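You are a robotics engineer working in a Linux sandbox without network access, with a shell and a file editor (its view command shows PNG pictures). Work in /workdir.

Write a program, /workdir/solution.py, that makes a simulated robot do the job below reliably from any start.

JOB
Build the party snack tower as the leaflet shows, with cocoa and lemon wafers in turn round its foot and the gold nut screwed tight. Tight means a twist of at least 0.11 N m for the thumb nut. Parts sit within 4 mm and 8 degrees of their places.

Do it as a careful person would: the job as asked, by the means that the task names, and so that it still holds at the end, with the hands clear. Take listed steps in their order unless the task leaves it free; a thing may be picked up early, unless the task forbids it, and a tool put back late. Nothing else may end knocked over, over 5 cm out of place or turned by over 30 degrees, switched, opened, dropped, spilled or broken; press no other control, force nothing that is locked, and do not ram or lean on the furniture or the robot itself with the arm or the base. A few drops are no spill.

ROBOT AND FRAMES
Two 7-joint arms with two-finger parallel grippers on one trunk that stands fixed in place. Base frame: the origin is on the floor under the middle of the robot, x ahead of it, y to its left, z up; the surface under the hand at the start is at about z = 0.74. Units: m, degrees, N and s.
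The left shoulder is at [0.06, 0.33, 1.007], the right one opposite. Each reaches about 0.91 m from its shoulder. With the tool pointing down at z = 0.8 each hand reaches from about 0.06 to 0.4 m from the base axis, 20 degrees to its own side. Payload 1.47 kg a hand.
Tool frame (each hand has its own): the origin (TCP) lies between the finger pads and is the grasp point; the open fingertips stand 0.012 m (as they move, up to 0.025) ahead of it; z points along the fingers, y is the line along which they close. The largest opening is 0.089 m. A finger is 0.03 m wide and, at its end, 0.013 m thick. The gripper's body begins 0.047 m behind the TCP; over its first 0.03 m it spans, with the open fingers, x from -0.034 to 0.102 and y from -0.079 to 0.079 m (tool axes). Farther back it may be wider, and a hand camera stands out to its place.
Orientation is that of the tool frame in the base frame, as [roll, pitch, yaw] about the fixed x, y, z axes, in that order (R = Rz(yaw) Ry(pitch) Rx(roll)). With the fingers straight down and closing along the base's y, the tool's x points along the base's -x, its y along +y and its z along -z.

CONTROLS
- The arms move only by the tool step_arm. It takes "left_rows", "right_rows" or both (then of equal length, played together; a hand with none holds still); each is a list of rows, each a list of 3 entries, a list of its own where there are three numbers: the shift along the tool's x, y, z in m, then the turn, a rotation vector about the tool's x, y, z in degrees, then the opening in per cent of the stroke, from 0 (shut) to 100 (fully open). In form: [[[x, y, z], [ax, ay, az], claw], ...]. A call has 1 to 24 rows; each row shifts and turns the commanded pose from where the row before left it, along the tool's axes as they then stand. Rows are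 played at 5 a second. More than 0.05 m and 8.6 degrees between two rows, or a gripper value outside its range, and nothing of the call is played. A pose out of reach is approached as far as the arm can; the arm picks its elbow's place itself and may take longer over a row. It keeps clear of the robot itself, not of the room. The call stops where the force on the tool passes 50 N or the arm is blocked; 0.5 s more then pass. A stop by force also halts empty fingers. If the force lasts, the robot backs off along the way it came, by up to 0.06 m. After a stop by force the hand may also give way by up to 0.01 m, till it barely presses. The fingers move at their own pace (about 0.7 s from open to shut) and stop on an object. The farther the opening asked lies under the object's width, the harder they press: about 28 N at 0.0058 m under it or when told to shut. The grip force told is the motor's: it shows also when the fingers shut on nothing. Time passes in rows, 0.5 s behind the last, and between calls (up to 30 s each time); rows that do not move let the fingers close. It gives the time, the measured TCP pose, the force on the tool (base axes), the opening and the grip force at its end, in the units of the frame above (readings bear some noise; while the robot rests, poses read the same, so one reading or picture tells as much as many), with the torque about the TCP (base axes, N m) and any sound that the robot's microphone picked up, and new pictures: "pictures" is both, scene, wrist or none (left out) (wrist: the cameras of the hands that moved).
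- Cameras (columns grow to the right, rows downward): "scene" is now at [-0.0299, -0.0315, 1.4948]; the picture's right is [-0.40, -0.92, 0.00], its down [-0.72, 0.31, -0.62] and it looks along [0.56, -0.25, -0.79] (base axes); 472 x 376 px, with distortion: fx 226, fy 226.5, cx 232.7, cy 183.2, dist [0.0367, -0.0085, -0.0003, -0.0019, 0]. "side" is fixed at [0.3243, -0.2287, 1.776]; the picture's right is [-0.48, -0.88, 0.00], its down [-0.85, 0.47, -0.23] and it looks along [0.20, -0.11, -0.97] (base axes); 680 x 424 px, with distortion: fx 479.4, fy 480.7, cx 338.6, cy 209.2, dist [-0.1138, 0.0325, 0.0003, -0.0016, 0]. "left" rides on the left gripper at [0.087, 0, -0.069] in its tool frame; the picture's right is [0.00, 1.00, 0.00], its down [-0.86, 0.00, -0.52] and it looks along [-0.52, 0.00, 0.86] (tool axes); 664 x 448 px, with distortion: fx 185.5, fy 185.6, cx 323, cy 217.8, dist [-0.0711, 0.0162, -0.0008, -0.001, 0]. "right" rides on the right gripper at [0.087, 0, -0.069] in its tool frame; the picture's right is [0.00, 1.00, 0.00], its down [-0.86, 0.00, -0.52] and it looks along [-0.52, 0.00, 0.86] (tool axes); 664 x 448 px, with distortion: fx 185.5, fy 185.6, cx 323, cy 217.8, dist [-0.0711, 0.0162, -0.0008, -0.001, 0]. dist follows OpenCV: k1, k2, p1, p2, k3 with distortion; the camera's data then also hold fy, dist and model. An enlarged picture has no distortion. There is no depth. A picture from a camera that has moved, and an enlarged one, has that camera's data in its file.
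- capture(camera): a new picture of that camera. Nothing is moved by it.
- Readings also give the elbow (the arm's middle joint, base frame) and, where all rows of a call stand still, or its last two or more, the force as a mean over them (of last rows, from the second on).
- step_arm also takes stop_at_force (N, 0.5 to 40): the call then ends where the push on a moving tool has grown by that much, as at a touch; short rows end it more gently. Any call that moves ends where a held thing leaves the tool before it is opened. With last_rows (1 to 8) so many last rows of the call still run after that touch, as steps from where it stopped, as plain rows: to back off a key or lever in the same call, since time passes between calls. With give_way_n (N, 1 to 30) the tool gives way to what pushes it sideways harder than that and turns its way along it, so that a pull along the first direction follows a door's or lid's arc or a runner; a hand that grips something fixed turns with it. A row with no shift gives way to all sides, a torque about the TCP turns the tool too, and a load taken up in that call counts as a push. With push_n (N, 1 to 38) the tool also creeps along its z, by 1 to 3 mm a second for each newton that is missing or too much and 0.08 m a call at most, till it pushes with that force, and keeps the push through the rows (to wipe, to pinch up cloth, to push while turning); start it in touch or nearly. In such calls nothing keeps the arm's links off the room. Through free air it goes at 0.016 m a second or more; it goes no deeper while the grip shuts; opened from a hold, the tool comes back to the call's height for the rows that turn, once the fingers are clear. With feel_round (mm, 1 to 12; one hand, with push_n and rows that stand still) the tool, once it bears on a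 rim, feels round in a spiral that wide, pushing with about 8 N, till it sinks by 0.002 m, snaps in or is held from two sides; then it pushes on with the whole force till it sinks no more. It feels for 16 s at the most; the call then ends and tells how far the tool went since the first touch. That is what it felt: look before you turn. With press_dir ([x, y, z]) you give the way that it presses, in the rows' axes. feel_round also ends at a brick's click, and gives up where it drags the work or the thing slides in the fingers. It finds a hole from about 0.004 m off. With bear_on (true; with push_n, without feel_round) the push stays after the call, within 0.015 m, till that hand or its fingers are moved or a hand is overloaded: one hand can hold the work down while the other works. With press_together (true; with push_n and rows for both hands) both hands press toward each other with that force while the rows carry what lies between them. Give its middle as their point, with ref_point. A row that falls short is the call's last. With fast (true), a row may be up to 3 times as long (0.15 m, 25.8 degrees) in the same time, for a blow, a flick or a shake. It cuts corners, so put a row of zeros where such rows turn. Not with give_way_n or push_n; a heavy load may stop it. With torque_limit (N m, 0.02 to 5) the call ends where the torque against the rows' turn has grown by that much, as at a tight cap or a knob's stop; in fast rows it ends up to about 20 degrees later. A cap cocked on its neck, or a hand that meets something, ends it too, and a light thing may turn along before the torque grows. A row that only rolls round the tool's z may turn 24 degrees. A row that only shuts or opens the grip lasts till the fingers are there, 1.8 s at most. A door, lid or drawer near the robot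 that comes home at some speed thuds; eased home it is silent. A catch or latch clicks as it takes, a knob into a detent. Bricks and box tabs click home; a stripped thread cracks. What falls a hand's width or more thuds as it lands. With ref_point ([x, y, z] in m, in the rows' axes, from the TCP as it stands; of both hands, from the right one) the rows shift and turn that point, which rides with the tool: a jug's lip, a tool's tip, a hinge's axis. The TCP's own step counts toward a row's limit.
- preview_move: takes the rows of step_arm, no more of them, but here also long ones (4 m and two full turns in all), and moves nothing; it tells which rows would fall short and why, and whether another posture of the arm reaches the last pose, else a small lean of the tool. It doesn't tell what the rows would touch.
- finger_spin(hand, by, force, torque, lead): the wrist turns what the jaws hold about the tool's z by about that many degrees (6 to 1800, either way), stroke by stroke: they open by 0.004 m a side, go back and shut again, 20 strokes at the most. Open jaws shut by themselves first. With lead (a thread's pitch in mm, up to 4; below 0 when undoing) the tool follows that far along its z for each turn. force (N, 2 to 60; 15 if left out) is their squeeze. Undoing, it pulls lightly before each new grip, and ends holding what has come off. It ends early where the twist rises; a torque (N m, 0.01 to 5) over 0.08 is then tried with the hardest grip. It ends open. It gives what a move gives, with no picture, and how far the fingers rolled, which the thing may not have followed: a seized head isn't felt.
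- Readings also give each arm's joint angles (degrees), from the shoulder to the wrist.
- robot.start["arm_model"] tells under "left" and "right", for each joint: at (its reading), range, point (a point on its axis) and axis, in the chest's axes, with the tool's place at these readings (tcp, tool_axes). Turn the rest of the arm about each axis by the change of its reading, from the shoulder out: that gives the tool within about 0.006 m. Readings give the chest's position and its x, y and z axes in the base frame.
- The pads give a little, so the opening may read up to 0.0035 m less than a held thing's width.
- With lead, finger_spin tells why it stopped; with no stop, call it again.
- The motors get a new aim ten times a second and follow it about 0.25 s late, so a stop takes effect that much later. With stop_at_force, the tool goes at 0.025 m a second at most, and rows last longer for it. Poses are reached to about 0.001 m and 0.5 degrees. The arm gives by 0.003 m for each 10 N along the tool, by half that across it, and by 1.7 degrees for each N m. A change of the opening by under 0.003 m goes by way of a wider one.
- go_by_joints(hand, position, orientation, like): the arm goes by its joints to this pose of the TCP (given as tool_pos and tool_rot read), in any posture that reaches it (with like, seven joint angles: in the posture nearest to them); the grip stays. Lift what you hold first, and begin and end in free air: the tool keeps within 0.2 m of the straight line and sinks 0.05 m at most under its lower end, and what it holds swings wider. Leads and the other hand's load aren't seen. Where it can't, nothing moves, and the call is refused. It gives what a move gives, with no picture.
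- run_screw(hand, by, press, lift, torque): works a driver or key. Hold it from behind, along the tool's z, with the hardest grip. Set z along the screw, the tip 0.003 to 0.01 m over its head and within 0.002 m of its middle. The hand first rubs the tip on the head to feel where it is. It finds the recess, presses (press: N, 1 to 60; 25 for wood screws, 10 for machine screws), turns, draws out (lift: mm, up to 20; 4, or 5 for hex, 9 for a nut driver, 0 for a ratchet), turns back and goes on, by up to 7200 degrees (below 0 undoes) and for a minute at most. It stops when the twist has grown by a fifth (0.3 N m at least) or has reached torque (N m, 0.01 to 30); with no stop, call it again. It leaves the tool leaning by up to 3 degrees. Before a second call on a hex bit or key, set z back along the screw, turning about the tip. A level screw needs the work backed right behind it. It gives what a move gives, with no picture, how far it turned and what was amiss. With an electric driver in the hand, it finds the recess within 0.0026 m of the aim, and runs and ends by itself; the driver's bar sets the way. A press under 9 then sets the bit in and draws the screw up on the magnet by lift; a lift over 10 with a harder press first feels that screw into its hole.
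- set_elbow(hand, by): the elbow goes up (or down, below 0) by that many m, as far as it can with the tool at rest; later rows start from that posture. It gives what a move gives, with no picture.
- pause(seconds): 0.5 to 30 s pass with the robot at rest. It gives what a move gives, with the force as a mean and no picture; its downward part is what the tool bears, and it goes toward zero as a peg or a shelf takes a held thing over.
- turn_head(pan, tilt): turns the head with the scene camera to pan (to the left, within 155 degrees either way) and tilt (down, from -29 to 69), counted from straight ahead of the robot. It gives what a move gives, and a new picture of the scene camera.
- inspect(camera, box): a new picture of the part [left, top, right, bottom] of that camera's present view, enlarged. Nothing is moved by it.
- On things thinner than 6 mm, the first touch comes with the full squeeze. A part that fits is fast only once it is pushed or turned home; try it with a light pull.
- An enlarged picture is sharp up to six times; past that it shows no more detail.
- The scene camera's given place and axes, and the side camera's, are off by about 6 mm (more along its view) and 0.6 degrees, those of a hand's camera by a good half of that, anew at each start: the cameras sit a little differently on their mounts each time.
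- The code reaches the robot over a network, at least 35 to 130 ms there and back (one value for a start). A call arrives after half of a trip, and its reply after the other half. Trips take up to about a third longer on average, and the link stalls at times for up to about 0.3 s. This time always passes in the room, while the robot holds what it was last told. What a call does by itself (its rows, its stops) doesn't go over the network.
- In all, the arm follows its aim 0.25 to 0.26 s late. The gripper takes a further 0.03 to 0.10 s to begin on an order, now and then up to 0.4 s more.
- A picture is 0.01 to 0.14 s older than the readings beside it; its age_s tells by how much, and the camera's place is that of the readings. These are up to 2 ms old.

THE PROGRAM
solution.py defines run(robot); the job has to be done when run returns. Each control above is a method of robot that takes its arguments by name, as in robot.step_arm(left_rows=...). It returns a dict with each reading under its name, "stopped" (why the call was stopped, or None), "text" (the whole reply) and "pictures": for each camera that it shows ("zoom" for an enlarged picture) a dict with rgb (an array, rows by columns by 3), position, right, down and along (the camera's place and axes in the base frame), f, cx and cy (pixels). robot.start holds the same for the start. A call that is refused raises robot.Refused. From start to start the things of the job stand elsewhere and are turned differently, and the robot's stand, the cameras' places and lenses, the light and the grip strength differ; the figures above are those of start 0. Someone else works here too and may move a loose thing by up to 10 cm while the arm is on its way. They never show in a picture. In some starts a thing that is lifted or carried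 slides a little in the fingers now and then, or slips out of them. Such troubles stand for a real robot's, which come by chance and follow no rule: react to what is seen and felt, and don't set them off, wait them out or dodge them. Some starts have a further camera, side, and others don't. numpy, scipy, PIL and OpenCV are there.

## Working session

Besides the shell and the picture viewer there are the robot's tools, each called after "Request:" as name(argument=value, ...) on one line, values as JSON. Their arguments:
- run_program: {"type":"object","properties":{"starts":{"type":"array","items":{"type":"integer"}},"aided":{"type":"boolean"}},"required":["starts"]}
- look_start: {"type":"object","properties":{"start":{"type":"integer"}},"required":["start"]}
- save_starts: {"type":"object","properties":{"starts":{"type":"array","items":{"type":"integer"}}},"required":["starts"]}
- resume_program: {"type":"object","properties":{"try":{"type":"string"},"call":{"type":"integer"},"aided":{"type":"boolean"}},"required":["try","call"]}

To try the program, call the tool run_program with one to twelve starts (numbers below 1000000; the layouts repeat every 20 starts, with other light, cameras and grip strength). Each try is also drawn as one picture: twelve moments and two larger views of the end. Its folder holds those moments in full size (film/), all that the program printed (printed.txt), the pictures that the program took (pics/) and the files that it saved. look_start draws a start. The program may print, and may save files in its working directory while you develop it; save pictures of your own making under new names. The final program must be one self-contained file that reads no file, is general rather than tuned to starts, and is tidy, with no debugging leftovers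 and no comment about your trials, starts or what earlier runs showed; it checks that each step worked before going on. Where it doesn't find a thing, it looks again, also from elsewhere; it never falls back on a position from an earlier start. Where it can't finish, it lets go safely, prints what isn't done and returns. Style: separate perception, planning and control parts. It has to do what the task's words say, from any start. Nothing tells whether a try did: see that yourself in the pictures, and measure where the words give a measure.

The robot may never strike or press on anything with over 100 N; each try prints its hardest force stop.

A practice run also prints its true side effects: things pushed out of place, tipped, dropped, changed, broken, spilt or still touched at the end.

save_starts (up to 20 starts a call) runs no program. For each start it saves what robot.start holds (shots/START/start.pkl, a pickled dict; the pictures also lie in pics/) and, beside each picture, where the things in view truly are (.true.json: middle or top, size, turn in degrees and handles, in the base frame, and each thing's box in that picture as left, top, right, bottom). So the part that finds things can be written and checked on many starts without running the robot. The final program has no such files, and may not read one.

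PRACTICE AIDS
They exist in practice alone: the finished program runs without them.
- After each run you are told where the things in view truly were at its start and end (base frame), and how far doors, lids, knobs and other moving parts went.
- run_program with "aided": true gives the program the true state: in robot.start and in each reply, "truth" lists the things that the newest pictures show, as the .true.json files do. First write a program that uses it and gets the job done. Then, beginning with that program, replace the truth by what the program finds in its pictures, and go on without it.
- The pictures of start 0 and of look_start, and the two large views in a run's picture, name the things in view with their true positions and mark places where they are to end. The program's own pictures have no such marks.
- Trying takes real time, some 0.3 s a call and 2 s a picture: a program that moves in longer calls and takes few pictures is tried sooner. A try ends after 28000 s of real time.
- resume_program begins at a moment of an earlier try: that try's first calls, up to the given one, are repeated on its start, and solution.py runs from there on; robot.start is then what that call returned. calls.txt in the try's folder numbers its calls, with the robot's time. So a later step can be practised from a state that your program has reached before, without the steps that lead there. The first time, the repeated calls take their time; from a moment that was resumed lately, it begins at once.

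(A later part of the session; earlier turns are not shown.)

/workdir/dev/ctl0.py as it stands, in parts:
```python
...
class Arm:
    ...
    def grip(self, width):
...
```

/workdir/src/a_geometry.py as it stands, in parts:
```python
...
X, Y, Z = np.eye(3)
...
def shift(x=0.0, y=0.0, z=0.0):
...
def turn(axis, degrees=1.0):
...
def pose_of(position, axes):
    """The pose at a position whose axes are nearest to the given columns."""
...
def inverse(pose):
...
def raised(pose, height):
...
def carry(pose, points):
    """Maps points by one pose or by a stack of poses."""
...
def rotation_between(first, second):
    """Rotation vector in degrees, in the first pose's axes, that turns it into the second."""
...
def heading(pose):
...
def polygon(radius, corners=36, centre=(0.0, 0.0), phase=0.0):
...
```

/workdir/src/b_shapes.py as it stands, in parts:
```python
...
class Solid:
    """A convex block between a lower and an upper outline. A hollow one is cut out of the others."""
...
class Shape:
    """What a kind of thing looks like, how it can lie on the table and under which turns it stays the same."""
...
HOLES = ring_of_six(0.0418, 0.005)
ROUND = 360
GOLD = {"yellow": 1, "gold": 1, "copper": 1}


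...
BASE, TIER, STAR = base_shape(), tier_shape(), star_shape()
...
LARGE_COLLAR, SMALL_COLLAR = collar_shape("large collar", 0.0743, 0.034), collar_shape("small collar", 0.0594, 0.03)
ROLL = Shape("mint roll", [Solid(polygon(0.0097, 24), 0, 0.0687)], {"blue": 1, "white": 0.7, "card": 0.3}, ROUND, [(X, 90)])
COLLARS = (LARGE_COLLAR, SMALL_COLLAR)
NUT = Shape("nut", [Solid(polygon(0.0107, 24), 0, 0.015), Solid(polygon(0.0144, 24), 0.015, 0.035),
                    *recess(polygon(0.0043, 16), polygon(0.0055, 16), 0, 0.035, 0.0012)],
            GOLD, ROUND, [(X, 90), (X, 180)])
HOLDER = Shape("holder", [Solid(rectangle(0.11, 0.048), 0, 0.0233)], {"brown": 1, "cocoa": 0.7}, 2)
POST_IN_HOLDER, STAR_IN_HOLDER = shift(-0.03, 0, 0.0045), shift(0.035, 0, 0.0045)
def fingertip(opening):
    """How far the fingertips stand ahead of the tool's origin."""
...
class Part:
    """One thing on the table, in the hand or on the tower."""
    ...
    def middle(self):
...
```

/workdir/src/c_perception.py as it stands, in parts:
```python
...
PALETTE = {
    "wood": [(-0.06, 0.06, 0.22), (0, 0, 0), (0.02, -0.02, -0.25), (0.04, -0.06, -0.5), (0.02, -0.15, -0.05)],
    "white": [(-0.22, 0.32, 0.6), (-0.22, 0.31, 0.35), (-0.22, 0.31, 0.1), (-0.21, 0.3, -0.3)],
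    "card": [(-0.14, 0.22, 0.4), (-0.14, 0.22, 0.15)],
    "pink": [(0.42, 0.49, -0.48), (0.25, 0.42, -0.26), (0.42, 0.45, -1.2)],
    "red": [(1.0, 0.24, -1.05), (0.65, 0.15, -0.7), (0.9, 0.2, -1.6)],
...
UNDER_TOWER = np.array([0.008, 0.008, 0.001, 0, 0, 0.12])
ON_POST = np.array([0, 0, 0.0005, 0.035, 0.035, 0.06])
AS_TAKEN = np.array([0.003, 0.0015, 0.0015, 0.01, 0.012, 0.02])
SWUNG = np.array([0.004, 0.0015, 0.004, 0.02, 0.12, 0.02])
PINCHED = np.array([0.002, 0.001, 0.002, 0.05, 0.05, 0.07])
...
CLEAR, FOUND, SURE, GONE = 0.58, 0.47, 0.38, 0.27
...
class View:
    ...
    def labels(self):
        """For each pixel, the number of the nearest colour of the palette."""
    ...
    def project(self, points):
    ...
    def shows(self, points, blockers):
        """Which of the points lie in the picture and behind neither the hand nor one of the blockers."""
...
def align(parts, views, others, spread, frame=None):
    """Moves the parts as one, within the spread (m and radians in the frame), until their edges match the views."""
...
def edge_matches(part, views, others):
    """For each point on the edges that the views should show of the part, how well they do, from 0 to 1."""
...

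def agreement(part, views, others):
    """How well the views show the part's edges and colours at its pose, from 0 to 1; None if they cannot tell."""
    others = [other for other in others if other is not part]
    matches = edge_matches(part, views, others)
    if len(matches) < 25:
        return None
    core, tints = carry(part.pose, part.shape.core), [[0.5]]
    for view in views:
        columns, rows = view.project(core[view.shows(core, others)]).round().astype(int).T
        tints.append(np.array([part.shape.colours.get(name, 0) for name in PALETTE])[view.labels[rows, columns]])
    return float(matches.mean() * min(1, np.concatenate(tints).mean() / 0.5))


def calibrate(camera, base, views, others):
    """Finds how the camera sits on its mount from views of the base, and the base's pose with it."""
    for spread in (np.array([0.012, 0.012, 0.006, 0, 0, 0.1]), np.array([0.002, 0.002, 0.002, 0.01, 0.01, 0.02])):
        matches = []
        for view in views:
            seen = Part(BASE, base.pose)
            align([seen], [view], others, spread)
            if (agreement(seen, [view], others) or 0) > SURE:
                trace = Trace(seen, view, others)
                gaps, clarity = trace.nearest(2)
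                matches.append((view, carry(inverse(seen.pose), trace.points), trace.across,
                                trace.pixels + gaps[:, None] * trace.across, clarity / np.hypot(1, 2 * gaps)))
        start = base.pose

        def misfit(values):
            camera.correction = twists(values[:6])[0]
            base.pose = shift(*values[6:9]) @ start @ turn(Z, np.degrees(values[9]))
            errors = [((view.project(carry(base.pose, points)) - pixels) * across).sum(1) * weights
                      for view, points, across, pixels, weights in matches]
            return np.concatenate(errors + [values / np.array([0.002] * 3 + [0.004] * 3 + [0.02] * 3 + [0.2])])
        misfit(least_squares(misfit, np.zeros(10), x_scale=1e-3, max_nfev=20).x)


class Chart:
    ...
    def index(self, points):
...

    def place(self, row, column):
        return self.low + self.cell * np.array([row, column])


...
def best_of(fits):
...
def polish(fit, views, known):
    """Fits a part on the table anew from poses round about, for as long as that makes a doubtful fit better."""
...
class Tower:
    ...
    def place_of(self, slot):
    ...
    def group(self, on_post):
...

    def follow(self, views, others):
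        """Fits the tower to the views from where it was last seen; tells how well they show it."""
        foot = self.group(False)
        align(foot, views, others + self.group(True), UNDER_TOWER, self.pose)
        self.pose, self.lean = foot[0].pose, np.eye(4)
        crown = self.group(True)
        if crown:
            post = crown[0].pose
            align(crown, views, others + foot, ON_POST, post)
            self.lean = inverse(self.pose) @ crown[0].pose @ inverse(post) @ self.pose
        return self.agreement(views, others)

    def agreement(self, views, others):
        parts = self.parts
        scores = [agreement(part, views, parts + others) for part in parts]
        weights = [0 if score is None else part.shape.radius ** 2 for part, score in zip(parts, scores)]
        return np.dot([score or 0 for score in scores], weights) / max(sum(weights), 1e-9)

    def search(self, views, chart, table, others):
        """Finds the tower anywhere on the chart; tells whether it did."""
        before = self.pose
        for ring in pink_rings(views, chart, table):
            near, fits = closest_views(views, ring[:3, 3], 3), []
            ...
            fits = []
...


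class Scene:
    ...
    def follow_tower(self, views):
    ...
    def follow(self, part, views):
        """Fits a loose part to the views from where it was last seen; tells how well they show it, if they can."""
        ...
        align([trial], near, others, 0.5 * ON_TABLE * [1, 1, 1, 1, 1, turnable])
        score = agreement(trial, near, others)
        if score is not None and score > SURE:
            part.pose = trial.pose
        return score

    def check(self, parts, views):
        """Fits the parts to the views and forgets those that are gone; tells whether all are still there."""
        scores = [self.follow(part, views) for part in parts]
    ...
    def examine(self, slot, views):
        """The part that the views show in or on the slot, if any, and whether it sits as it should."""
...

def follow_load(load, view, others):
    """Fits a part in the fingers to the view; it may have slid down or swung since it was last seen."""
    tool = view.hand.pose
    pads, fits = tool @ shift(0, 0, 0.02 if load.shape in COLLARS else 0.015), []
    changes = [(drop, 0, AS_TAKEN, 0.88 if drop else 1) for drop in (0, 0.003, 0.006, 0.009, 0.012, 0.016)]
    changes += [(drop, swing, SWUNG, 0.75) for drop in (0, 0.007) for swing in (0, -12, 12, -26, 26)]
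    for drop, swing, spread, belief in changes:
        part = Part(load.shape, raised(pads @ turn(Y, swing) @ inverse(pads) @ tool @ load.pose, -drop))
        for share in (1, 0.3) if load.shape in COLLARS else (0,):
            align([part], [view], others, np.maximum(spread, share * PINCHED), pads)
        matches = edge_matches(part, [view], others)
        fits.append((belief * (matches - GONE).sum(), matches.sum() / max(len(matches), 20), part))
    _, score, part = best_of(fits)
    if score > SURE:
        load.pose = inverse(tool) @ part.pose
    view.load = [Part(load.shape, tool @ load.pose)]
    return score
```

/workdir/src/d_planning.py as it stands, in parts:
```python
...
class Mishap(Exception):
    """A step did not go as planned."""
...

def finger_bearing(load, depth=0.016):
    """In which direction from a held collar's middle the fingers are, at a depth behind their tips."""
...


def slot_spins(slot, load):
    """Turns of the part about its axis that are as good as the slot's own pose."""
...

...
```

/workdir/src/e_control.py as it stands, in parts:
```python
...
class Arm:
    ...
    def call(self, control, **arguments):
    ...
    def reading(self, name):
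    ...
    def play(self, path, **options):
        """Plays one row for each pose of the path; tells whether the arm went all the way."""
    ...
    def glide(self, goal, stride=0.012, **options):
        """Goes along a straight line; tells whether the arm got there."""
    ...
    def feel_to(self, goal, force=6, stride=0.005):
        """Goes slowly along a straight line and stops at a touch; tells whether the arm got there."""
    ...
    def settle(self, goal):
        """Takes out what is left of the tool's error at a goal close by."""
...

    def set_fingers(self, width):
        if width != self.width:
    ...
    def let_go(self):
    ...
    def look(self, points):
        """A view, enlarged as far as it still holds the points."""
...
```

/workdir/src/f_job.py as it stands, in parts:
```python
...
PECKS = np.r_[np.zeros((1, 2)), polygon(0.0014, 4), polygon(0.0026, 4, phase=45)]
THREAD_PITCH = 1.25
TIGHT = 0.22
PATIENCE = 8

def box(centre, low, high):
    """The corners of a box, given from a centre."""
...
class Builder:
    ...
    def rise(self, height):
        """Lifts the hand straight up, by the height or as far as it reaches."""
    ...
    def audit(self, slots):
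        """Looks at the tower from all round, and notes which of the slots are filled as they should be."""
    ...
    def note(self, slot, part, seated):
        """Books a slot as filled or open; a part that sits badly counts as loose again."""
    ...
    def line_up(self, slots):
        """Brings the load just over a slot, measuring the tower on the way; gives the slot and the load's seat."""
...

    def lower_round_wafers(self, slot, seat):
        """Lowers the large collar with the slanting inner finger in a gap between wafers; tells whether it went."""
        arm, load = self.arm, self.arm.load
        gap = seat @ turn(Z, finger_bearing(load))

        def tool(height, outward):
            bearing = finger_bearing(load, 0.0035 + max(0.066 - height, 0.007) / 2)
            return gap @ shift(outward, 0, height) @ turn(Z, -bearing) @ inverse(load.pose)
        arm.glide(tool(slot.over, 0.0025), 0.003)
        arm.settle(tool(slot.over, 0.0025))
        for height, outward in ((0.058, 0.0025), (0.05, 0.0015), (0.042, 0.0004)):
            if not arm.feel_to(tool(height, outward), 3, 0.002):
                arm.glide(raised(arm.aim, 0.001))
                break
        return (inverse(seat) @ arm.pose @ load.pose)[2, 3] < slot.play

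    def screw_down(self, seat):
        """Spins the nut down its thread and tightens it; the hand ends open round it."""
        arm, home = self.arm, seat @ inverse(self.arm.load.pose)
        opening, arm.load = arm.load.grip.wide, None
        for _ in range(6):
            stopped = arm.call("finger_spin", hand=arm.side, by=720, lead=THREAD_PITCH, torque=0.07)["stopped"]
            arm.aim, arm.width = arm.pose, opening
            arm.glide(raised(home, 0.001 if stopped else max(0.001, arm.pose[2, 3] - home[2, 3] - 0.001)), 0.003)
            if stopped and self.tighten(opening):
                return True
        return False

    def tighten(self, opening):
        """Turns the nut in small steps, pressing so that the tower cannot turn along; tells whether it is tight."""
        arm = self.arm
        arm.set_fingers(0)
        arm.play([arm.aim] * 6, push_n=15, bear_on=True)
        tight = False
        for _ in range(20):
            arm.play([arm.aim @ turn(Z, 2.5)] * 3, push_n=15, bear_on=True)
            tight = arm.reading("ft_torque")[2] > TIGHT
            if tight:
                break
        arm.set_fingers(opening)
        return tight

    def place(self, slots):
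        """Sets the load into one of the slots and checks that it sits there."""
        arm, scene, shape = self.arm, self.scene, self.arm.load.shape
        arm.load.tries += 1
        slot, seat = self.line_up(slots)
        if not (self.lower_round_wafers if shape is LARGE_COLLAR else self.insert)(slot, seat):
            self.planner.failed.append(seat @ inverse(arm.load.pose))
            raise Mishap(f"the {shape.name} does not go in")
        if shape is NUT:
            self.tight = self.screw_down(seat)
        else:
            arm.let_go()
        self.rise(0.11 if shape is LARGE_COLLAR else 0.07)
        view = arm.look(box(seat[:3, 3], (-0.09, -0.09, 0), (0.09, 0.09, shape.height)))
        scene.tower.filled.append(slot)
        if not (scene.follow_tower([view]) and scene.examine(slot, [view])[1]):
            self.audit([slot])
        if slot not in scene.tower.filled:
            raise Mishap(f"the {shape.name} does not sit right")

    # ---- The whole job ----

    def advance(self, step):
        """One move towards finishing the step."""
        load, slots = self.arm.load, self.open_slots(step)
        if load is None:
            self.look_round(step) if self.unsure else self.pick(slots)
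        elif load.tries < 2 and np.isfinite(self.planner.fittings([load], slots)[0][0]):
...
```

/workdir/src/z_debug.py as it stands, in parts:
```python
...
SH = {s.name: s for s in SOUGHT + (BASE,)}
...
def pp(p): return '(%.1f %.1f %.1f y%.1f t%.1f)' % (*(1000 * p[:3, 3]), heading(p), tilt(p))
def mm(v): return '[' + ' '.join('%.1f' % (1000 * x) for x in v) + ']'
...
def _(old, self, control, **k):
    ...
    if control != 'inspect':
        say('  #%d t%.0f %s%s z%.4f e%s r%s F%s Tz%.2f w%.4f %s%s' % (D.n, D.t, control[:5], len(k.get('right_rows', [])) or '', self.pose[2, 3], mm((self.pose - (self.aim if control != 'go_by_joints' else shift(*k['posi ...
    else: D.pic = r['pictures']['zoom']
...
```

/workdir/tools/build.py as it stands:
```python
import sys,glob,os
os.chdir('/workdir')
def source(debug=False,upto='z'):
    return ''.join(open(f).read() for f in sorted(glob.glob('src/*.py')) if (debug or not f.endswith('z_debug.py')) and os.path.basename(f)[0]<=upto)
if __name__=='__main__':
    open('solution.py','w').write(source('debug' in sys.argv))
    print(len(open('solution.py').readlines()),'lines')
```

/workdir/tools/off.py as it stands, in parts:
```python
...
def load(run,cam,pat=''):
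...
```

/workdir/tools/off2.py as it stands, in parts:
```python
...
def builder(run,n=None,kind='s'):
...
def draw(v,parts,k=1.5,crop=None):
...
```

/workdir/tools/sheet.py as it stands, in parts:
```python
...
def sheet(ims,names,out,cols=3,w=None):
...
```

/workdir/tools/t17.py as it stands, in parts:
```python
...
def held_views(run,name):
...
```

View /workdir/view/a.png

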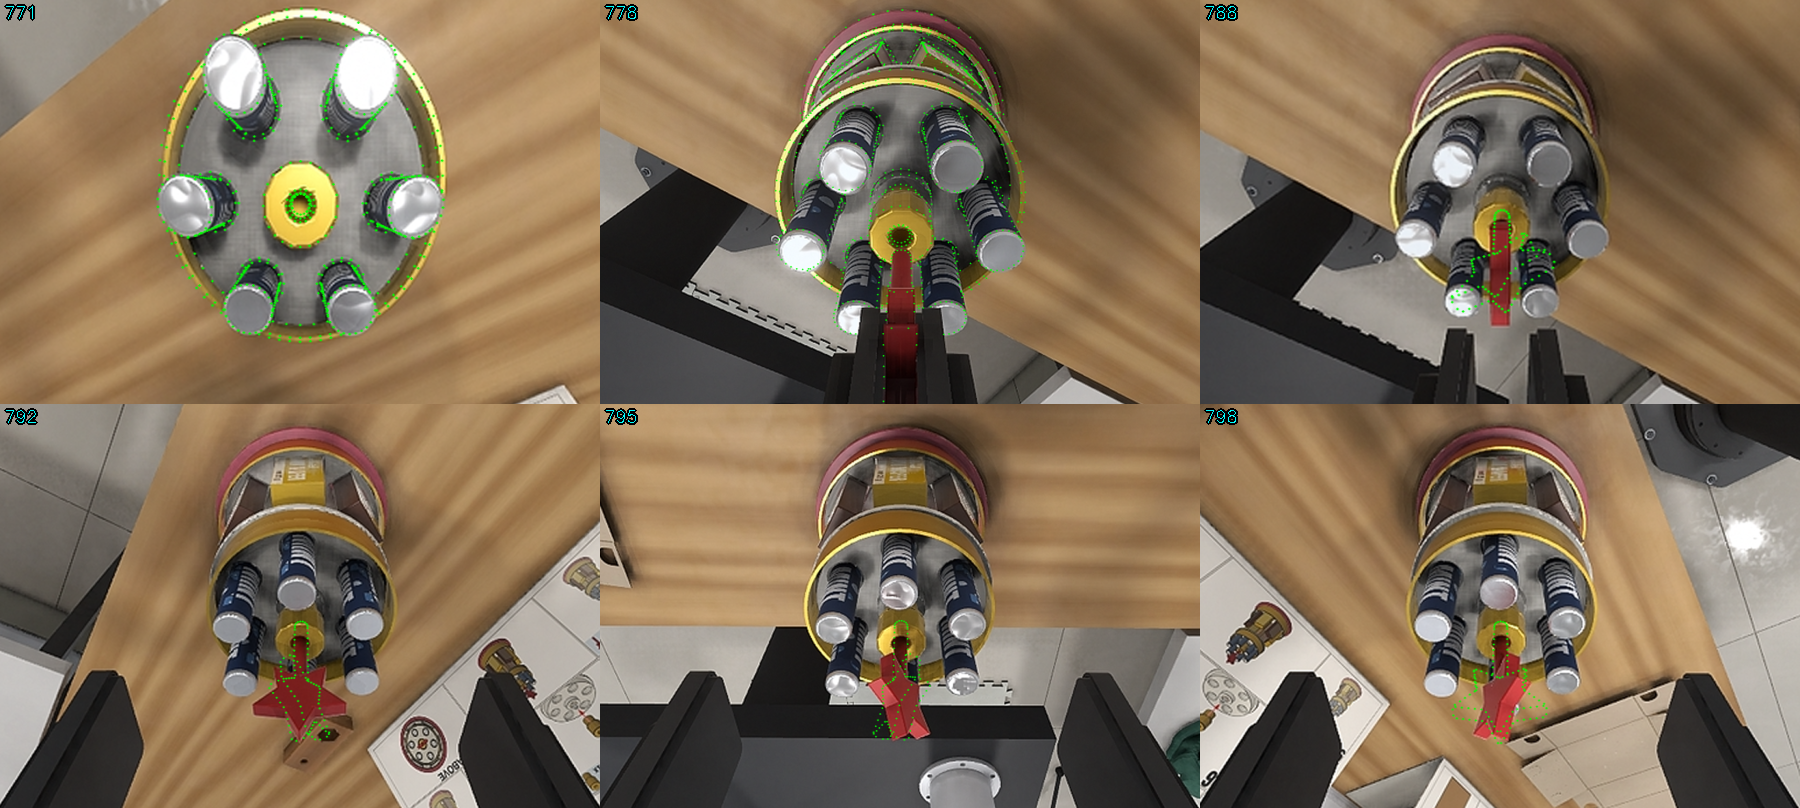

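```bash
cd /workdir && cat > tools/ed.py <<'E'
A,B,C,P,K,J,ZD=['/workdir/src/'+n+'.py' for n in 'a_geometry b_shapes c_perception d_planning e_control f_job z_debug'.split()]
def sub(path, old, new):
    s=open(path).read()
    assert s.count(old)==1, (path, old, s.count(old))
    open(path,'w').write(s.replace(old,new))
def between(path, first, last, new):
    "replaces from the start of `first` up to the start of `last` (None: end of file)"
    s=open(path).read(); assert s.count(first)==1,(first,s.count(first)); a=s.index(first); b=len(s) if last is None else s.index(last,a+1)
    open(path,'w').write(s[:a]+new+s[b:])
E
cd tools && python3 - <<'E'
from ed import *
sub(B,'''ROLL = Shape("mint roll", [Solid(polygon(0.0097, 24), 0, 0.0687)], {"blue": 1, "white": 0.7, "card": 0.3}, ROUND, [(X, 90)])
COLLARS = (LARGE_COLLAR, SMALL_COLLAR)
''','''COLLARS = (LARGE_COLLAR, SMALL_COLLAR)
ROLL = Shape("mint roll", [Solid(polygon(0.0098, 24), 0.0023, 0.0658), Solid(polygon(0.0098, 24), 0, 0.0023, drawn=False),
                           Solid(polygon(0.0098, 24), 0.0658, 0.069, polygon(0.0095, 24))],
             {"blue": 1, "white": 0.7, "card": 0.3}, ROUND, [(X, 90)])
''')
between(C,'def agreement(part, views, others):','def calibrate(','''def evidence(part, views, others):
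    """The matches of the part's edges, weighed down where the views do not show its colours."""
    others = [other for other in others if other is not part]
    core, tints = carry(part.pose, part.shape.core), [[0.5]]
    for view in views:
        columns, rows = view.project(core[view.shows(core, others)]).round().astype(int).T
        tints.append(np.array([part.shape.colours.get(name, 0) for name in PALETTE])[view.labels[rows, columns]])
    return edge_matches(part, views, others) * min(1, np.concatenate(tints).mean() / 0.5)


def agreement(part, views, others):
    """How well the views show the part at its pose, from 0 to 1; None if they cannot tell."""
    matches = evidence(part, views, others)
    return float(matches.mean()) if len(matches) >= 25 else None


''')
between(C,'''    def follow(self, views, others):
        """Fits the tower''','    def search(self','''    def follow(self, views, others):
        """Fits the tower to the views from where it was last seen; tells how well they show it."""
        foot, crown = self.group(False), self.group(True)
        align(foot + crown, views, others, UNDER_TOWER, self.pose)
        if crown:
            post = crown[0].pose
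            align(foot, views, others + crown, UNDER_TOWER * [0.2, 0.2, 1, 1, 1, 0.7], foot[0].pose)
            align(crown, views, others + foot, ON_POST, post)
            self.lean = inverse(foot[0].pose) @ crown[0].pose @ inverse(self.filled[0].pose)
        self.pose = foot[0].pose
        return self.agreement(views, others)

    def agreement(self, views, others):
        parts = self.parts
        matches = np.concatenate([evidence(part, views, parts + others) for part in parts])
        return matches.sum() / max(len(matches), 60)

''')
sub(C,'''            post = crown[0].pose
            align(foot''','''            align(foot''')
sub(C,"align(crown, views, others + foot, ON_POST, post)","align(crown, views, others + foot, ON_POST, crown[0].pose)")
between(C,'def follow_load(',None,'''def follow_load(load, view, others):
    """Fits a part in the fingers to the view; it may have slid down, or less likely aside or round, since last seen."""
    tool, collar, fits = view.hand.pose, load.shape in COLLARS, []
    pads = pose_of(carry(tool, 0.018 * Z[None])[0], np.c_[np.cross(tool[:3, 1], Z), tool[:3, 1], Z])
    changes = [(drop, 0, SUNK, 0.92 if drop else 1) for drop in (0, 0.003, 0.006, 0.009, 0.012, 0.016)]
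    changes += [(drop, 0, SHIFTED, 0.8) for drop in (0, 0.006)]
    changes += [(drop, swing, SWUNG, 0.7) for drop in (0, 0.007) for swing in (0, -12, 12, -26, 26)]
    for drop, swing, spread, belief in changes:
        part = Part(load.shape, raised(pads @ turn(Y, swing) @ inverse(pads) @ tool @ load.pose, -drop))
        for share in (1, 0.3) if collar else (0,):
            align([part], [view], others, np.maximum(spread, share * PINCHED), pads)
        matches = edge_matches(part, [view], others)
        fits.append((belief * (matches - GONE).sum(), matches.sum() / max(len(matches), 20), part))
    _, score, part = best_of(fits)
    if score > SURE:
        load.pose = inverse(tool) @ part.pose
    view.load = [Part(load.shape, tool @ load.pose)]
    return score
''')
sub(C,"AS_TAKEN = np.array([0.003, 0.0015, 0.0015, 0.01, 0.012, 0.02])\n","SUNK = np.array([0, 0.0015, 0.0015, 0.01, 0, 0.02])\nSHIFTED = np.array([0.004, 0.0015, 0.003, 0.01, 0.012, 0.02])\n")
E
cat > t20.py <<'E'
from t17 import *
# in-hand fits from the as-taken pose for every held view
for run in sys.argv[2:]:
  for name in sys.argv[1].split(','):
    name=[s for s in SH if name in s][0]
    for pose,ns in held_views(run,name):
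        L=Part(SH[name],pose);out=[]
        for n in ns[:4]:
            b=builder(run,n,'v');v=view(run,n,b.arm.camera);s=follow_load(L,v,b.scene.parts());T=v.hand.pose
            d=T[:3,:3]@(L.pose-pose)[:3,3];F=np.c_[np.cross(T[:3,1],Z),T[:3,1],Z]
            out.append('%d:%d %s %.0f'%(n,100*s,mm(F.T@d),np.linalg.norm(rotation_between(pose,L.pose))))
        print(run[4:],name[:5],' | '.join(out))
E
export OMP_NUM_THREADS=1; python3 t20.py mint,nut,star,tier,post,large,small 018_start0 018_start9
```

```text
start0 mint  403:57 [0.0 0.5 -0.5] 0 | 407:80 [-0.0 -0.3 -0.7] 0
start0 mint  428:57 [-0.0 0.2 -0.5] 0 | 432:78 [0.0 -0.3 -0.3] 0
start0 mint  465:58 [0.0 0.4 -0.1] 0 | 469:72 [-0.0 0.5 -0.4] 0
start0 mint  500:58 [-0.0 -0.0 -0.7] 0 | 503:66 [-0.0 0.2 -0.6] 0 | 507:77 [-0.1 0.2 -1.0] 0 | 540:79 [-1.1 0.1 -0.8] 2
start0 mint  565:61 [-2.6 -0.3 -2.1] 0 | 569:68 [-2.6 0.0 -2.0] 0 | 604:58 [-2.6 0.0 -1.7] 0 | 608:65 [-2.5 -0.6 -2.0] 0
start0 mint  656:65 [0.0 -0.2 -0.6] 0 | 659:57 [0.0 0.0 -1.0] 0 | 663:69 [0.0 -0.5 -1.1] 0
start0 mint  699:76 [-0.9 0.3 -0.5] 1 | 703:85 [-0.9 0.4 -0.5] 1
start0 nut 328:71 [-0.0 0.2 0.2] 0 | 332:74 [0.0 -0.1 0.2] 0
start0 star 771:80 [4.2 0.1 -4.3] 0 | 774:82 [4.2 0.1 -4.3] 0 | 778:76 [4.2 0.3 -5.1] 0
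start0 upper 302:59 [-0.0 -0.1 -0.9] 0 | 306:65 [0.0 0.4 -0.3] 0
start0 post 57:64 [0.0 0.6 -0.6] 0 | 61:64 [0.0 0.8 -0.8] 0
start0 large 245:86 [-1.7 -0.1 2.4] 3 | 250:87 [-2.3 -0.2 2.2] 3 | 259:86 [-1.9 -0.1 2.4] 2 | 264:86 [-2.0 0.0 2.2] 2
start0 small 735:91 [0.3 1.2 -0.6] 0 | 739:96 [-0.0 1.0 -1.0] 0
start9 mint  506:65 [-0.0 -0.3 -1.4] 0 | 510:75 [0.0 0.2 -1.7] 0
start9 mint  539:68 [0.0 0.0 -0.1] 0 | 543:76 [0.0 0.1 0.7] 0
start9 mint  575:66 [-0.0 -0.4 0.2] 0 | 578:62 [0.0 -0.5 0.3] 0 | 582:76 [0.0 -0.5 -0.3] 0
start9 mint  605:61 [0.0 -0.8 0.1] 0 | 608:65 [-0.0 -0.8 0.1] 0 | 612:71 [0.0 -0.6 0.3] 0
start9 mint  635:62 [-0.0 -0.2 0.6] 0 | 638:62 [-0.0 -0.2 0.6] 0 | 642:73 [-0.0 -0.6 0.4] 0
start9 mint  665:58 [0.0 -0.6 0.7] 0 | 668:61 [0.0 -0.8 1.1] 0 | 672:74 [0.0 -0.4 0.8] 0
start9 mint  695:59 [-0.0 -0.9 0.5] 0 | 698:63 [-0.0 -0.6 0.5] 0 | 702:76 [0.0 -0.6 0.5] 0
start9 mint  725:61 [0.0 -0.3 0.3] 0 | 728:62 [0.0 0.5 1.0] 0 | 732:75 [0.0 1.1 0.9] 0
start9 mint  782:65 [-0.0 -0.4 0.5] 0 | 785:64 [-0.0 -0.5 0.2] 0 | 789:80 [-0.0 -0.6 -0.2] 1
start9 nut 407:79 [-1.7 -1.7 -1.0] 0
start9 nut 422:67 [-0.0 0.2 0.1] 0 | 426:76 [-2.0 0.0 1.0] 0
start9 upper 365:57 [0.0 0.3 -0.0] 0 | 369:62 [-0.0 0.6 -0.5] 0
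start9 post 58:71 [1.7 0.2 -0.6] 0 | 62:67 [1.7 0.6 -0.8] 0
start9 large 241:84 [-1.8 -0.1 2.2] 2 | 246:83 [-1.8 -0.2 2.0] 2 | 255:84 [-1.5 -0.4 1.9] 2 | 260:81 [-1.7 -0.4 2.0] 2
start9 large 308:83 [-1.9 0.4 1.4] 2 | 313:83 [-1.9 0.4 1.3] 2 | 322:84 [-1.8 0.4 1.1] 2 | 327:81 [-5.1 0.1 -4.3] 3
```

```bash
cd /workdir && awk '/^  #537 /{p=1} p' runs/018_start0/log.txt | head -42 | cut -c1-150 | grep -v pause; cd tools; export OMP_NUM_THREADS=1; cat > t21.py <<'E'
from t17 import *
run='018_start0';ims=[]
b=builder(run,557,'v');v=view(run,557,b.arm.camera);p=min(b.scene.loose,key=lambda p:np.linalg.norm(p.pose[:2,3]-[.476,-.043]));print(pp(p.pose),b.scene.follow(p,[v]),pp(p.pose))
ims.append(draw(v,[p],4,(p.middle,90)))
pose=held_views(run,'mint roll')[4][0]
b=builder(run,569,'v');v=view(run,569,b.arm.camera);L=Part(ROLL,pose);p=Part(ROLL,v.hand.pose@pose);ims.append(draw(v,[p],4,(p.middle-.012*Z,190)))
pose=held_views(run,'star')[0][0]
b=builder(run,778,'v');v=view(run,778,b.arm.camera);p=Part(STAR,v.hand.pose@pose);ims.append(draw(v,[p],4,(p.middle+.01*Z,190)))
sheet(ims,['557','569','778'],'/workdir/view/a.png',3,640)
E
python3 t21.py
```

```text
  #537 t1147 step_21 z1.2181 e[0.0 -1.6 0.0] r[-0.1 -0.0 0.0] F[-0.2, 0.0, -0.4] Tz-0.03 w0.0195 
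  #538 t1150 go_by z0.8540 e[-0.0 0.2 0.3] r F[-0.3, -1.3, -0.9] Tz0.03 w0.0195 
  look #540 f414
   load 67 moved [0.2 0.2 -0.3] [-0.1 -0.2 -0.0]
  #541 t1153 step_2 z0.8485 e[-0.2 0.0 0.2] r[-0.1 0.2 0.0] F[1.1, -0.3, -0.7] Tz0.00 w0.0195 
  #542 t1156 step_14 z0.8143 e[0.2 1.2 5.0] r[-0.1 0.3 0.0] F[-0.3, -0.5, -0.7] Tz-0.01 w0.0195 STOP 
  #543 t1157 step_1 z0.8144 e[0.2 0.0 0.1] r[0.3 -0.3 -0.0] F[0.7, 0.3, -0.5] Tz0.02 w0.0264 
  #544 t1159 step_7 z0.8659 e[0.1 -1.6 1.6] r[0.3 -0.2 -0.0] F[-0.4, -1.0, -0.3] Tz0.03 w0.0264 
STATE 544 t1159
  #545 t1161 go_by z1.0247 e[0.0 0.0 0.2] r F[-0.5, 0.3, 0.0] Tz-0.01 w0.0264 
  #546 t1162 step_1 z1.0243 e[0.1 0.0 -0.2] r[0.1 -0.1 0.1] F[-0.3, -0.3, 0.2] Tz-0.01 w0.0882 
  look #548 f257
  #549 t1165 go_by z1.0239 e[-0.6 -1.0 -0.6] r F[-0.1, -1.0, -0.6] Tz0.00 w0.0882 
  look #551 f257
   tower 56 (503.4 -237.6 738.9 y-27.7 t0.0) moved [-0.2 0.4 -0.1] lean [-0.1 -0.1 -0.4]
   check sma:85(0.7) min:79(1.8) min:79(0.3) hol:51(0.6) sta:79(0.3) min:30(0.0)
STOCK missing []
STATE 551 t1166
PICK mint roll (476.0 -43.0 739.0 y-150.0 t0.0) tool (476.0 -43.0 813.1 y30.0 t180.0) w 0.02 True 2.9s
  #552 t1173 step_3 z1.0498 e[0.4 0.0 0.2] r[-0.0 0.1 -0.0] F[-0.1, -0.2, 0.6] Tz-0.01 w0.0882 
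  #553 t1175 go_by z0.9541 e[0.1 0.3 0.1] r F[0.7, 0.2, 0.5] Tz0.02 w0.0882 
  #554 t1179 step_16 z0.8738 e[1.6 -0.0 -0.2] r[-0.2 0.1 0.1] F[0.7, 0.7, -0.2] Tz-0.01 w0.0882 
  #555 t1180 step_1 z0.8738 e[1.5 -0.1 -0.2] r[-0.2 0.1 0.1] F[0.4, 0.3, 0.1] Tz0.02 w0.0330 
  look #557 f244
   check sma:--(0.0) min:39(5.4)
  #558 t1182 step_2 z0.8739 e[-1.1 -0.1 -0.1] r[0.2 -0.2 -0.4] F[0.3, 0.8, 0.6] Tz0.02 w0.0330 
  #559 t1186 step_13 z0.8136 e[-2.0 -0.3 0.5] r[0.2 -0.2 -0.3] F[0.7, 0.5, 0.2] Tz0.01 w0.0330 
  #560 t1187 step_1 z0.8133 e[-2.3 -0.4 0.2] r[0.2 -0.3 -0.3] F[0.2, -0.1, 0.2] Tz0.01 w0.0200 
STATE 560 t1187
  #561 t1189 step_5 z0.8632 e[-1.2 -2.0 0.1] r[0.2 -0.3 -0.3] F[-0.2, 0.4, 1.1] Tz0.00 w0.0200 
  #562 t1192 go_by z1.1442 e[0.3 -0.6 -0.1] r F[0.3, 0.4, 0.4] Tz-0.02 w0.0200 
  #563 t1196 step_17 z1.0648 e[-0.3 -0.3 0.5] r[0.1 0.1 0.0] F[0.2, 0.6, 0.4] Tz0.00 w0.0200 
  look #565 f250
   load 63 moved [0.6 -0.5 3.4] [-0.1 -0.0 -0.0]
   tower 52 (503.1 -237.3 739.0 y-27.7 t0.0) moved [-0.2 0.3 -0.0] lean [0.0 0.0 -0.3]
  #566 t1200 go_by z1.0794 e[-0.4 0.1 0.3] r F[0.2, -0.6, -1.0] Tz0.01 w0.0195 
  #567 t1204 step_17 z1.0000 e[-0.4 -1.1 0.9] r[0.2 -0.0 0.2] F[0.3, 0.2, -1.2] Tz-0.01 w0.0195 
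(476.0 -43.0 739.0 y-150.0 t0.0) 0.3168536903863851 (476.0 -43.0 739.0 y-150.0 t0.0)
```

View /workdir/view/a.png

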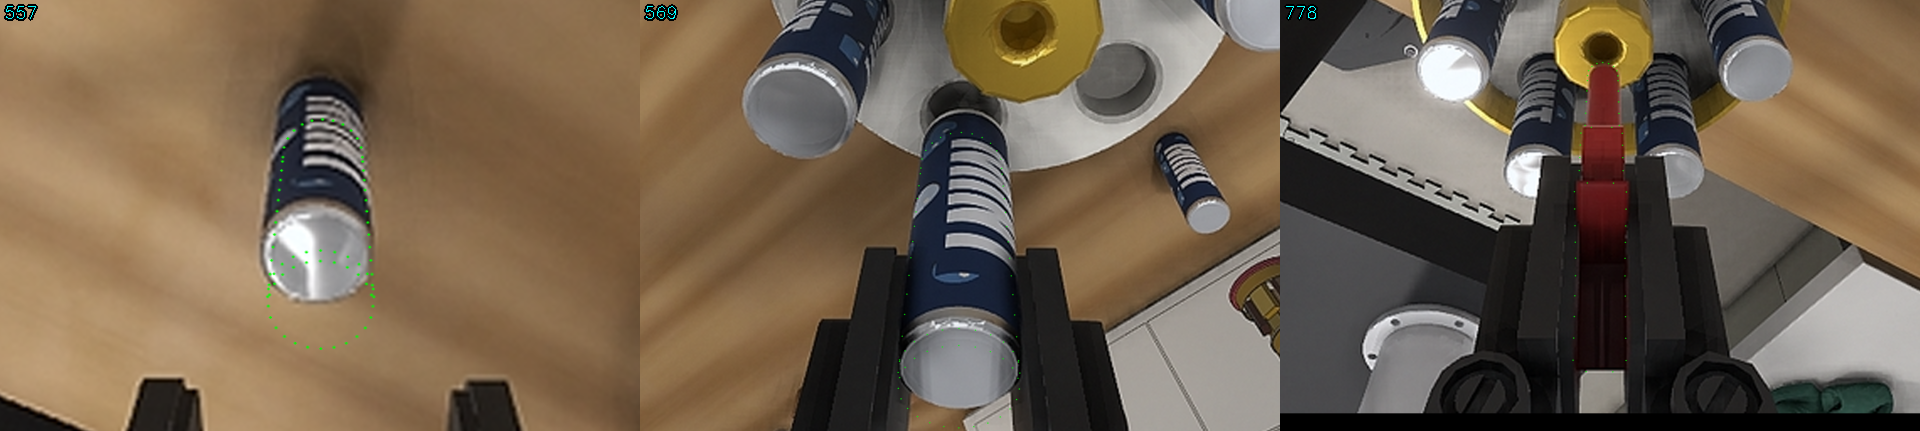

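```bash
cd /workdir/tools && python3 - <<'E'
from ed import *
sub(C,'''    changes += [(drop, 0, SHIFTED, 0.8) for drop in (0, 0.006)]
''','''    changes += [(0, 0, SHIFTED, 0.85)]
''')
sub(C,'SHIFTED = np.array([0.004, 0.0015, 0.003, 0.01, 0.012, 0.02])','SHIFTED = np.array([0.004, 0.0015, 0.0015, 0.01, 0.012, 0.02])')
sub(C,'''    for drop, swing, spread, belief in changes:
''','''    count = max(len(edge_matches(Part(load.shape, tool @ load.pose), [view], others)), 20)
    for drop, swing, spread, belief in changes:
''')
sub(C,'''        fits.append((belief * (matches - GONE).sum(), matches.sum() / max(len(matches), 20), part))
''','''        score = matches.sum() / max(len(matches), count)
        fits.append((belief * (score - GONE), score, part))
''')
sub(C,'''        score = agreement(trial, near, others)
        if score is not None and score > SURE:
            part.pose = trial.pose
        return score
''','''        score = agreement(trial, near, others)
        if score is not None:
            score, trial = polish((score, trial), near, others)
            if score > FOUND:
                part.pose = trial.pose
        return score
''')
between(P,'def finger_bearing','def slot_spins','''def finger_bearing(load):
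    """In which direction from a held collar's middle the ends of the fingers are."""
    finger = inverse(load.pose) @ [0, 0, fingertip(0) - 0.012, 1]
    return np.degrees(np.arctan2(finger[1], finger[0]))


''')
between(J,'    def lower_round_wafers','    def place(self','''    def lower_round_wafers(self, slot, seat):
        """Lowers the large collar, off centre until the inner finger is past the wafers' tops; tells whether it went."""
        arm = self.arm
        outward = (seat @ turn(Z, finger_bearing(arm.load)))[:3, 0]

        def tool(height, aside):
            return shift(*aside * outward + height * Z) @ seat @ inverse(arm.load.pose)
        arm.glide(tool(slot.over, 0.0053), 0.003)
        arm.settle(tool(slot.over, 0.0053))
        for height, aside in ((0.055, 0.0053), (0.042, 0.0008)):
            if not arm.feel_to(tool(height, aside), 3, 0.002):
                arm.glide(raised(arm.aim, 0.001))
                break
        return (inverse(seat) @ arm.pose @ arm.load.pose)[2, 3] < slot.play

    def screw_down(self, seat):
        """Spins the nut down its thread and tightens it; the hand ends open round it. Tells whether it is tight."""
        arm = self.arm
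        home, opening, arm.load = seat @ inverse(arm.load.pose), arm.load.grip.wide, None
        for _ in range(6):
            stopped = arm.spin(720, opening)
            lift = 0.0005 if stopped else max(0.0005, arm.pose[2, 3] - home[2, 3] - 0.001)
            arm.unwind(raised(home, lift))
            if stopped and self.tighten(opening):
                return True
        return False

    def tighten(self, opening):
        """Turns the nut in small steps, pressing so that the tower cannot turn along; tells whether it is tight."""
        arm, twists_felt = self.arm, []
        arm.set_fingers(0)
        arm.settle(raised(arm.aim, -0.0005))
        start = arm.aim
        while len(twists_felt) < 20 and np.mean(twists_felt[-2:] or 0) < TIGHT:
            if not arm.play([arm.aim @ turn(Z, 2)] * 2, push_n=7, bear_on=True):
                break
            twists_felt.append(arm.twist())
        tight = np.mean(twists_felt[-2:] or 0) >= TIGHT
        arm.glide(shift(z=start[2, 3] - arm.aim[2, 3]) @ arm.aim)
        arm.set_fingers(opening)
        return tight

''')
sub(K,'''    def set_fingers(self''','''    def spin(self, degrees, opening):
        """Spins what the fingers hold down a thread, and leaves them open; tells whether the twist rose."""
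        stopped = self.call("finger_spin", hand=self.side, by=degrees, lead=THREAD_PITCH, torque=0.07)["stopped"]
        self.aim, self.width = self.pose, opening
        return bool(stopped)

    def unwind(self, goal):
        """Rolls the hand back towards the middle of the wrist's range, on the axis of a goal close by."""
        roll = (self.reading("joint angles")[6] + 30) * np.sign(self.kinematics.axes[6] @ self.kinematics.tool[:3, 2])
        start = goal @ turn(Z, heading(inverse(goal) @ self.aim))
        self.play([start @ turn(Z, -angle) for angle in np.linspace(0, roll, 2 + int(abs(roll) / 8))])

    def twist(self):
        """The torque with which the fingers turn what they hold clockwise, seen from above."""
        self.call("pause", seconds=0.5)
        return self.reading("ft_torque")[2]

    def set_fingers(self''')
sub(J,"THREAD_PITCH = 1.25\n","")
sub(B,"ROUND = 360\n","ROUND = 360\nTHREAD_PITCH = 1.25  # millimetres\n")
E
export OMP_NUM_THREADS=1; python3 t20.py mint,nut,star,post 018_start0 | cut -c1-140; python3 t21.py; python3 t20.py cocoa,lemon 016_start15 017_start9 017_start15 | cut -c1-100; cd ..; grep -E '^STATE' runs/018_start15/log.txt | awk '$2>320 && $2<350'; grep -E '^STATE' runs/018_start0/log.txt | awk '$2>320 && $2<345'
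```

```text
start0 mint  403:57 [0.0 0.5 -0.5] 0 | 407:77 [-0.0 -0.3 -0.7] 0
start0 mint  428:57 [-0.0 0.2 -0.5] 0 | 432:78 [0.0 -0.3 -0.3] 0
start0 mint  465:55 [0.0 0.4 -0.1] 0 | 469:72 [-0.0 0.5 -0.4] 0
start0 mint  500:58 [-0.0 -0.0 -0.7] 0 | 503:66 [-0.0 0.2 -0.6] 0 | 507:77 [-0.1 0.2 -1.0] 0 | 540:79 [-1.1 0.1 -0.8] 2
start0 mint  565:63 [-4.5 0.1 -2.3] 2 | 569:68 [-4.5 0.3 -2.0] 2 | 604:62 [-4.5 0.1 -1.8] 2 | 608:69 [-6.3 -0.0 -1.2] 2
start0 mint  656:65 [0.0 -0.2 -0.6] 0 | 659:57 [0.0 0.0 -1.0] 0 | 663:65 [0.0 -0.5 -1.1] 0
start0 mint  699:76 [-0.9 0.3 -0.5] 1 | 703:85 [-0.9 0.4 -0.5] 1
start0 nut 328:71 [-0.0 0.2 0.2] 0 | 332:74 [0.0 -0.1 0.2] 0
start0 star 771:61 [1.7 0.2 -0.1] 0 | 774:74 [1.7 0.1 -0.1] 0 | 778:74 [1.7 0.3 -0.9] 0
start0 post 57:60 [0.0 0.6 -0.6] 0 | 61:64 [0.0 0.8 -0.8] 0
(476.0 -43.0 739.0 y-150.0 t0.0) 0.6654842026410966 (484.3 -37.1 739.0 y-149.4 t0.0)
start15 cocoa 190:76 [-2.6 0.6 -0.7] 0 | 194:82 [-2.6 0.6 -0.3] 0
start15 cocoa 216:80 [-1.4 -0.1 -0.3] 0 | 221:72 [-1.5 0.2 -5.7] 0
start15 cocoa 262:76 [-3.3 -0.2 -0.2] 0 | 267:72 [-3.3 -0.4 -0.2] 0
start15 lemon 85:81 [-4.3 -1.0 -0.8] 1 | 90:76 [-4.3 -1.1 -0.8] 1
start15 lemon 125:77 [-3.2 0.5 -0.4] 0 | 131:73 [-3.2 0.7 -0.1] 0
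start15 lemon 161:86 [-0.7 0.2 0.0] 0 | 165:72 [-0.6 -0.3 -0.3] 0
start9 cocoa 84:76 [-0.0 0.6 -0.5] 0 | 89:74 [-0.0 0.5 -0.9] 0
start9 cocoa 135:72 [0.0 -0.2 -6.1] 0 | 139:82 [-0.0 -0.1 -6.1] 0
start9 cocoa 159:79 [0.0 -0.4 -0.9] 0 | 164:78 [0.0 -0.3 -0.8] 0
start9 lemon 111:78 [1.4 0.0 -0.4] 0 | 116:80 [1.4 -0.1 -0.1] 0
start9 lemon 184:82 [-0.0 -0.6 -0.4] 0 | 188:82 [-0.0 -0.3 -0.2] 1
start9 lemon 210:79 [0.2 -0.8 -0.1] 0 | 215:80 [0.2 -0.8 -0.6] 0
start15 cocoa 85:75 [0.0 -0.3 -0.4] 0 | 90:74 [0.0 -0.2 -0.5] 0
start15 cocoa 112:79 [-0.0 -0.5 -0.1] 0 | 117:76 [-0.0 -0.1 0.3] 0
start15 cocoa 166:74 [-0.7 -0.5 -0.0] 0 | 171:74 [-0.7 -0.8 0.5] 0
start15 lemon 139:74 [0.0 -0.5 -0.6] 0 | 144:79 [-2.9 -0.5 0.3] 2
start15 lemon 190:77 [0.0 -0.7 -0.3] 0 | 194:80 [0.0 -0.7 -2.0] 0
start15 lemon 214:80 [0.0 0.7 0.2] 0
start15 lemon 231:65 [0.0 -0.8 0.2] 0 | 236:85 [-1.2 -0.2 -4.2] 1
STATE 323 t584
STATE 331 t601
STATE 324 t613
```

```bash
cd /workdir/tools && python3 - <<'E'
from ed import *
between(J,'    def tighten(self','    def place(self','''    def tighten(self, opening):
        """Turns the nut in small steps, pressing so that the tower cannot turn along; tells whether it is tight.

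        The post and the tier turn along to the end of their play; they are brought back to its middle.
        """
        arm, felt, sunk = self.arm, [0.0, 0.0], 0.0
        arm.set_fingers(0)
        while len(felt) < 30 and np.mean(felt[-2:]) < TIGHT:
            sink = 0.0012 * (arm.reading("wrist_force")[2] < 5 and sunk < 0.006)
            sunk += sink
            if not arm.play([raised(arm.aim, -sink) @ turn(Z, 4 if felt[-1] < 0.1 else 2)]):
                raise Mishap("the hand was held back at the nut")
            felt.append(arm.twist())
        for _ in range(5):
            arm.play([arm.aim @ turn(Z, -1.2)])
            if arm.twist() < 0.05:
                break
        arm.play([raised(arm.aim, min(sunk, 0.002))])
        arm.play([arm.aim @ turn(Z, -3)])
        arm.set_fingers(opening)
        return np.mean(felt[-2:]) >= TIGHT

''')
between(J,'    def place(self','    # ---- The whole job','''    def place(self, slots):
        """Sets the load into one of the slots and checks that it sits there."""
        arm, scene, load = self.arm, self.scene, self.arm.load
        load.tries += 1
        slot, seat = slots[0], scene.tower.place_of(slots[0])
        if not (load.shape is NUT and np.linalg.norm((seat - load.origin)[:2, 3]) < 0.004):
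            slot, seat = self.line_up(slots)
            if not (self.lower_round_wafers if load.shape is LARGE_COLLAR else self.insert)(slot, seat):
                self.planner.failed.append(seat @ inverse(load.pose))
                raise Mishap(f"the {load.shape.name} does not go in")
        if load.shape is STAR:
            slot.pose = inverse(scene.tower.pose @ scene.tower.lean) @ seat
        if load.shape is NUT:
            self.tight = self.screw_down(seat)
        else:
            arm.let_go()
        self.rise(0.11 if load.shape is LARGE_COLLAR else 0.07)
        view = arm.look(box(seat[:3, 3], (-0.09, -0.09, 0), (0.09, 0.09, load.shape.height)))
        scene.tower.filled.append(slot)
        if not (scene.follow_tower([view]) and scene.examine(slot, [view])[1]):
            self.audit([slot])
        if load.shape is NUT and not self.tight:
            self.note(slot, scene.examine(slot, [view])[0], False)
        if slot not in scene.tower.filled:
            raise Mishap(f"the {load.shape.name} does not sit right")

''')
sub(J,"TIGHT = 0.22\n","# The twist in N m to which the nut is tightened, with a good margin over what the job asks.\nTIGHT = 0.2\n")
sub(ZD,"self.reading('opening'), 'STOP '","self.reading('opening'), 'J7 %.0f ' % self.reading('joint angles')[6] * (control == 'finger_spin') + 'STOP ' * bool(r['stopped']) or ''")
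sub(ZD," or '' if r['stopped'] else '', extra",", extra")
E
cd .. && python3 tools/build.py debug && echo '{"run":"018_start15","call":331}' > dev/cfg.json
```

```text
1799 lines
```

Request:
resume_program(try="018_start15", call=331)

```text
start 15: the program ran to its end; ended at 1222 s after 259 calls; force stops 0; side effects: none; picture: runs/021_start15/film.png
truly, at the start (base frame, m): tower base middle [0.329, -0.15, 0.757], turned -176.0 degrees; six-sided post middle [0.54, -0.385, 0.831], turned -90.0 degrees; cocoa wafer middle [0.461, -0.472, 0.786], turned -96.0 degrees; lemon wafer middle [0.295, -0.395, 0.786], turned 18.0 degrees; cocoa wafer middle [0.385, -0.384, 0.786], turned 21.0 degrees; lemon wafer middle [0.425, -0.534, 0.786], turned 107.0 degrees; cocoa wafer middle [0.268, -0.518, 0.786], turned -141.0 degrees; lemon wafer middle [0.27, -0.28, 0.786], turned 160.0 degrees; upper tier middle [0.535, -0.255, 0.753], turned -90.0 degrees; mint roll middle [0.36, -0.453, 0.775], turned -21.0 degrees; mint roll middle [0.484, -0.607, 0.775], turned -47.0 degrees; mint roll middle [0.392, -0.332, 0.775], turned -20.0 degrees; mint roll middle [0.577, -0.355, 0.775], turned 165.0 degrees; mint roll middle [0.311, -0.337, 0.775], turned -148.0 degrees; mint roll middle [0.495, -0.146, 0.775], turned 126.0 degrees; large gold collar middle [0.309, 0.06, 0.757], turned -63.0 degrees
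truly, at the end (base frame, m): tower base middle [0.329, -0.149, 0.757], turned -179.0 degrees; six-sided post middle [0.329, -0.149, 0.838], turned 1.0 degrees; cocoa wafer middle [0.282, -0.178, 0.798], turned -59.0 degrees; lemon wafer middle [0.376, -0.122, 0.798], turned 121.0 degrees; cocoa wafer middle [0.328, -0.096, 0.798], turned -179.0 degrees; lemon wafer middle [0.329, -0.204, 0.798], turned -179.0 degrees; cocoa wafer middle [0.377, -0.176, 0.798], turned 61.0 degrees; lemon wafer middle [0.282, -0.123, 0.798], turned -118.0 degrees; upper tier middle [0.329, -0.15, 0.9], turned 0.0 degrees; mint roll middle [0.293, -0.171, 0.927], turned -24.0 degrees; mint roll middle [0.328, -0.108, 0.927], turned -166.0 degrees; mint roll middle [0.292, -0.129, 0.927], turned -54.0 degrees; mint roll middle [0.365, -0.129, 0.927], turned -162.0 degrees; mint roll middle [0.329, -0.191, 0.927], turned 92.0 degrees; mint roll middle [0.365, -0.17, 0.927], turned -114.0 degrees; large gold collar middle [0.328, -0.149, 0.769], turned -3.0 degrees
The tower is built and its nut is tight.
```

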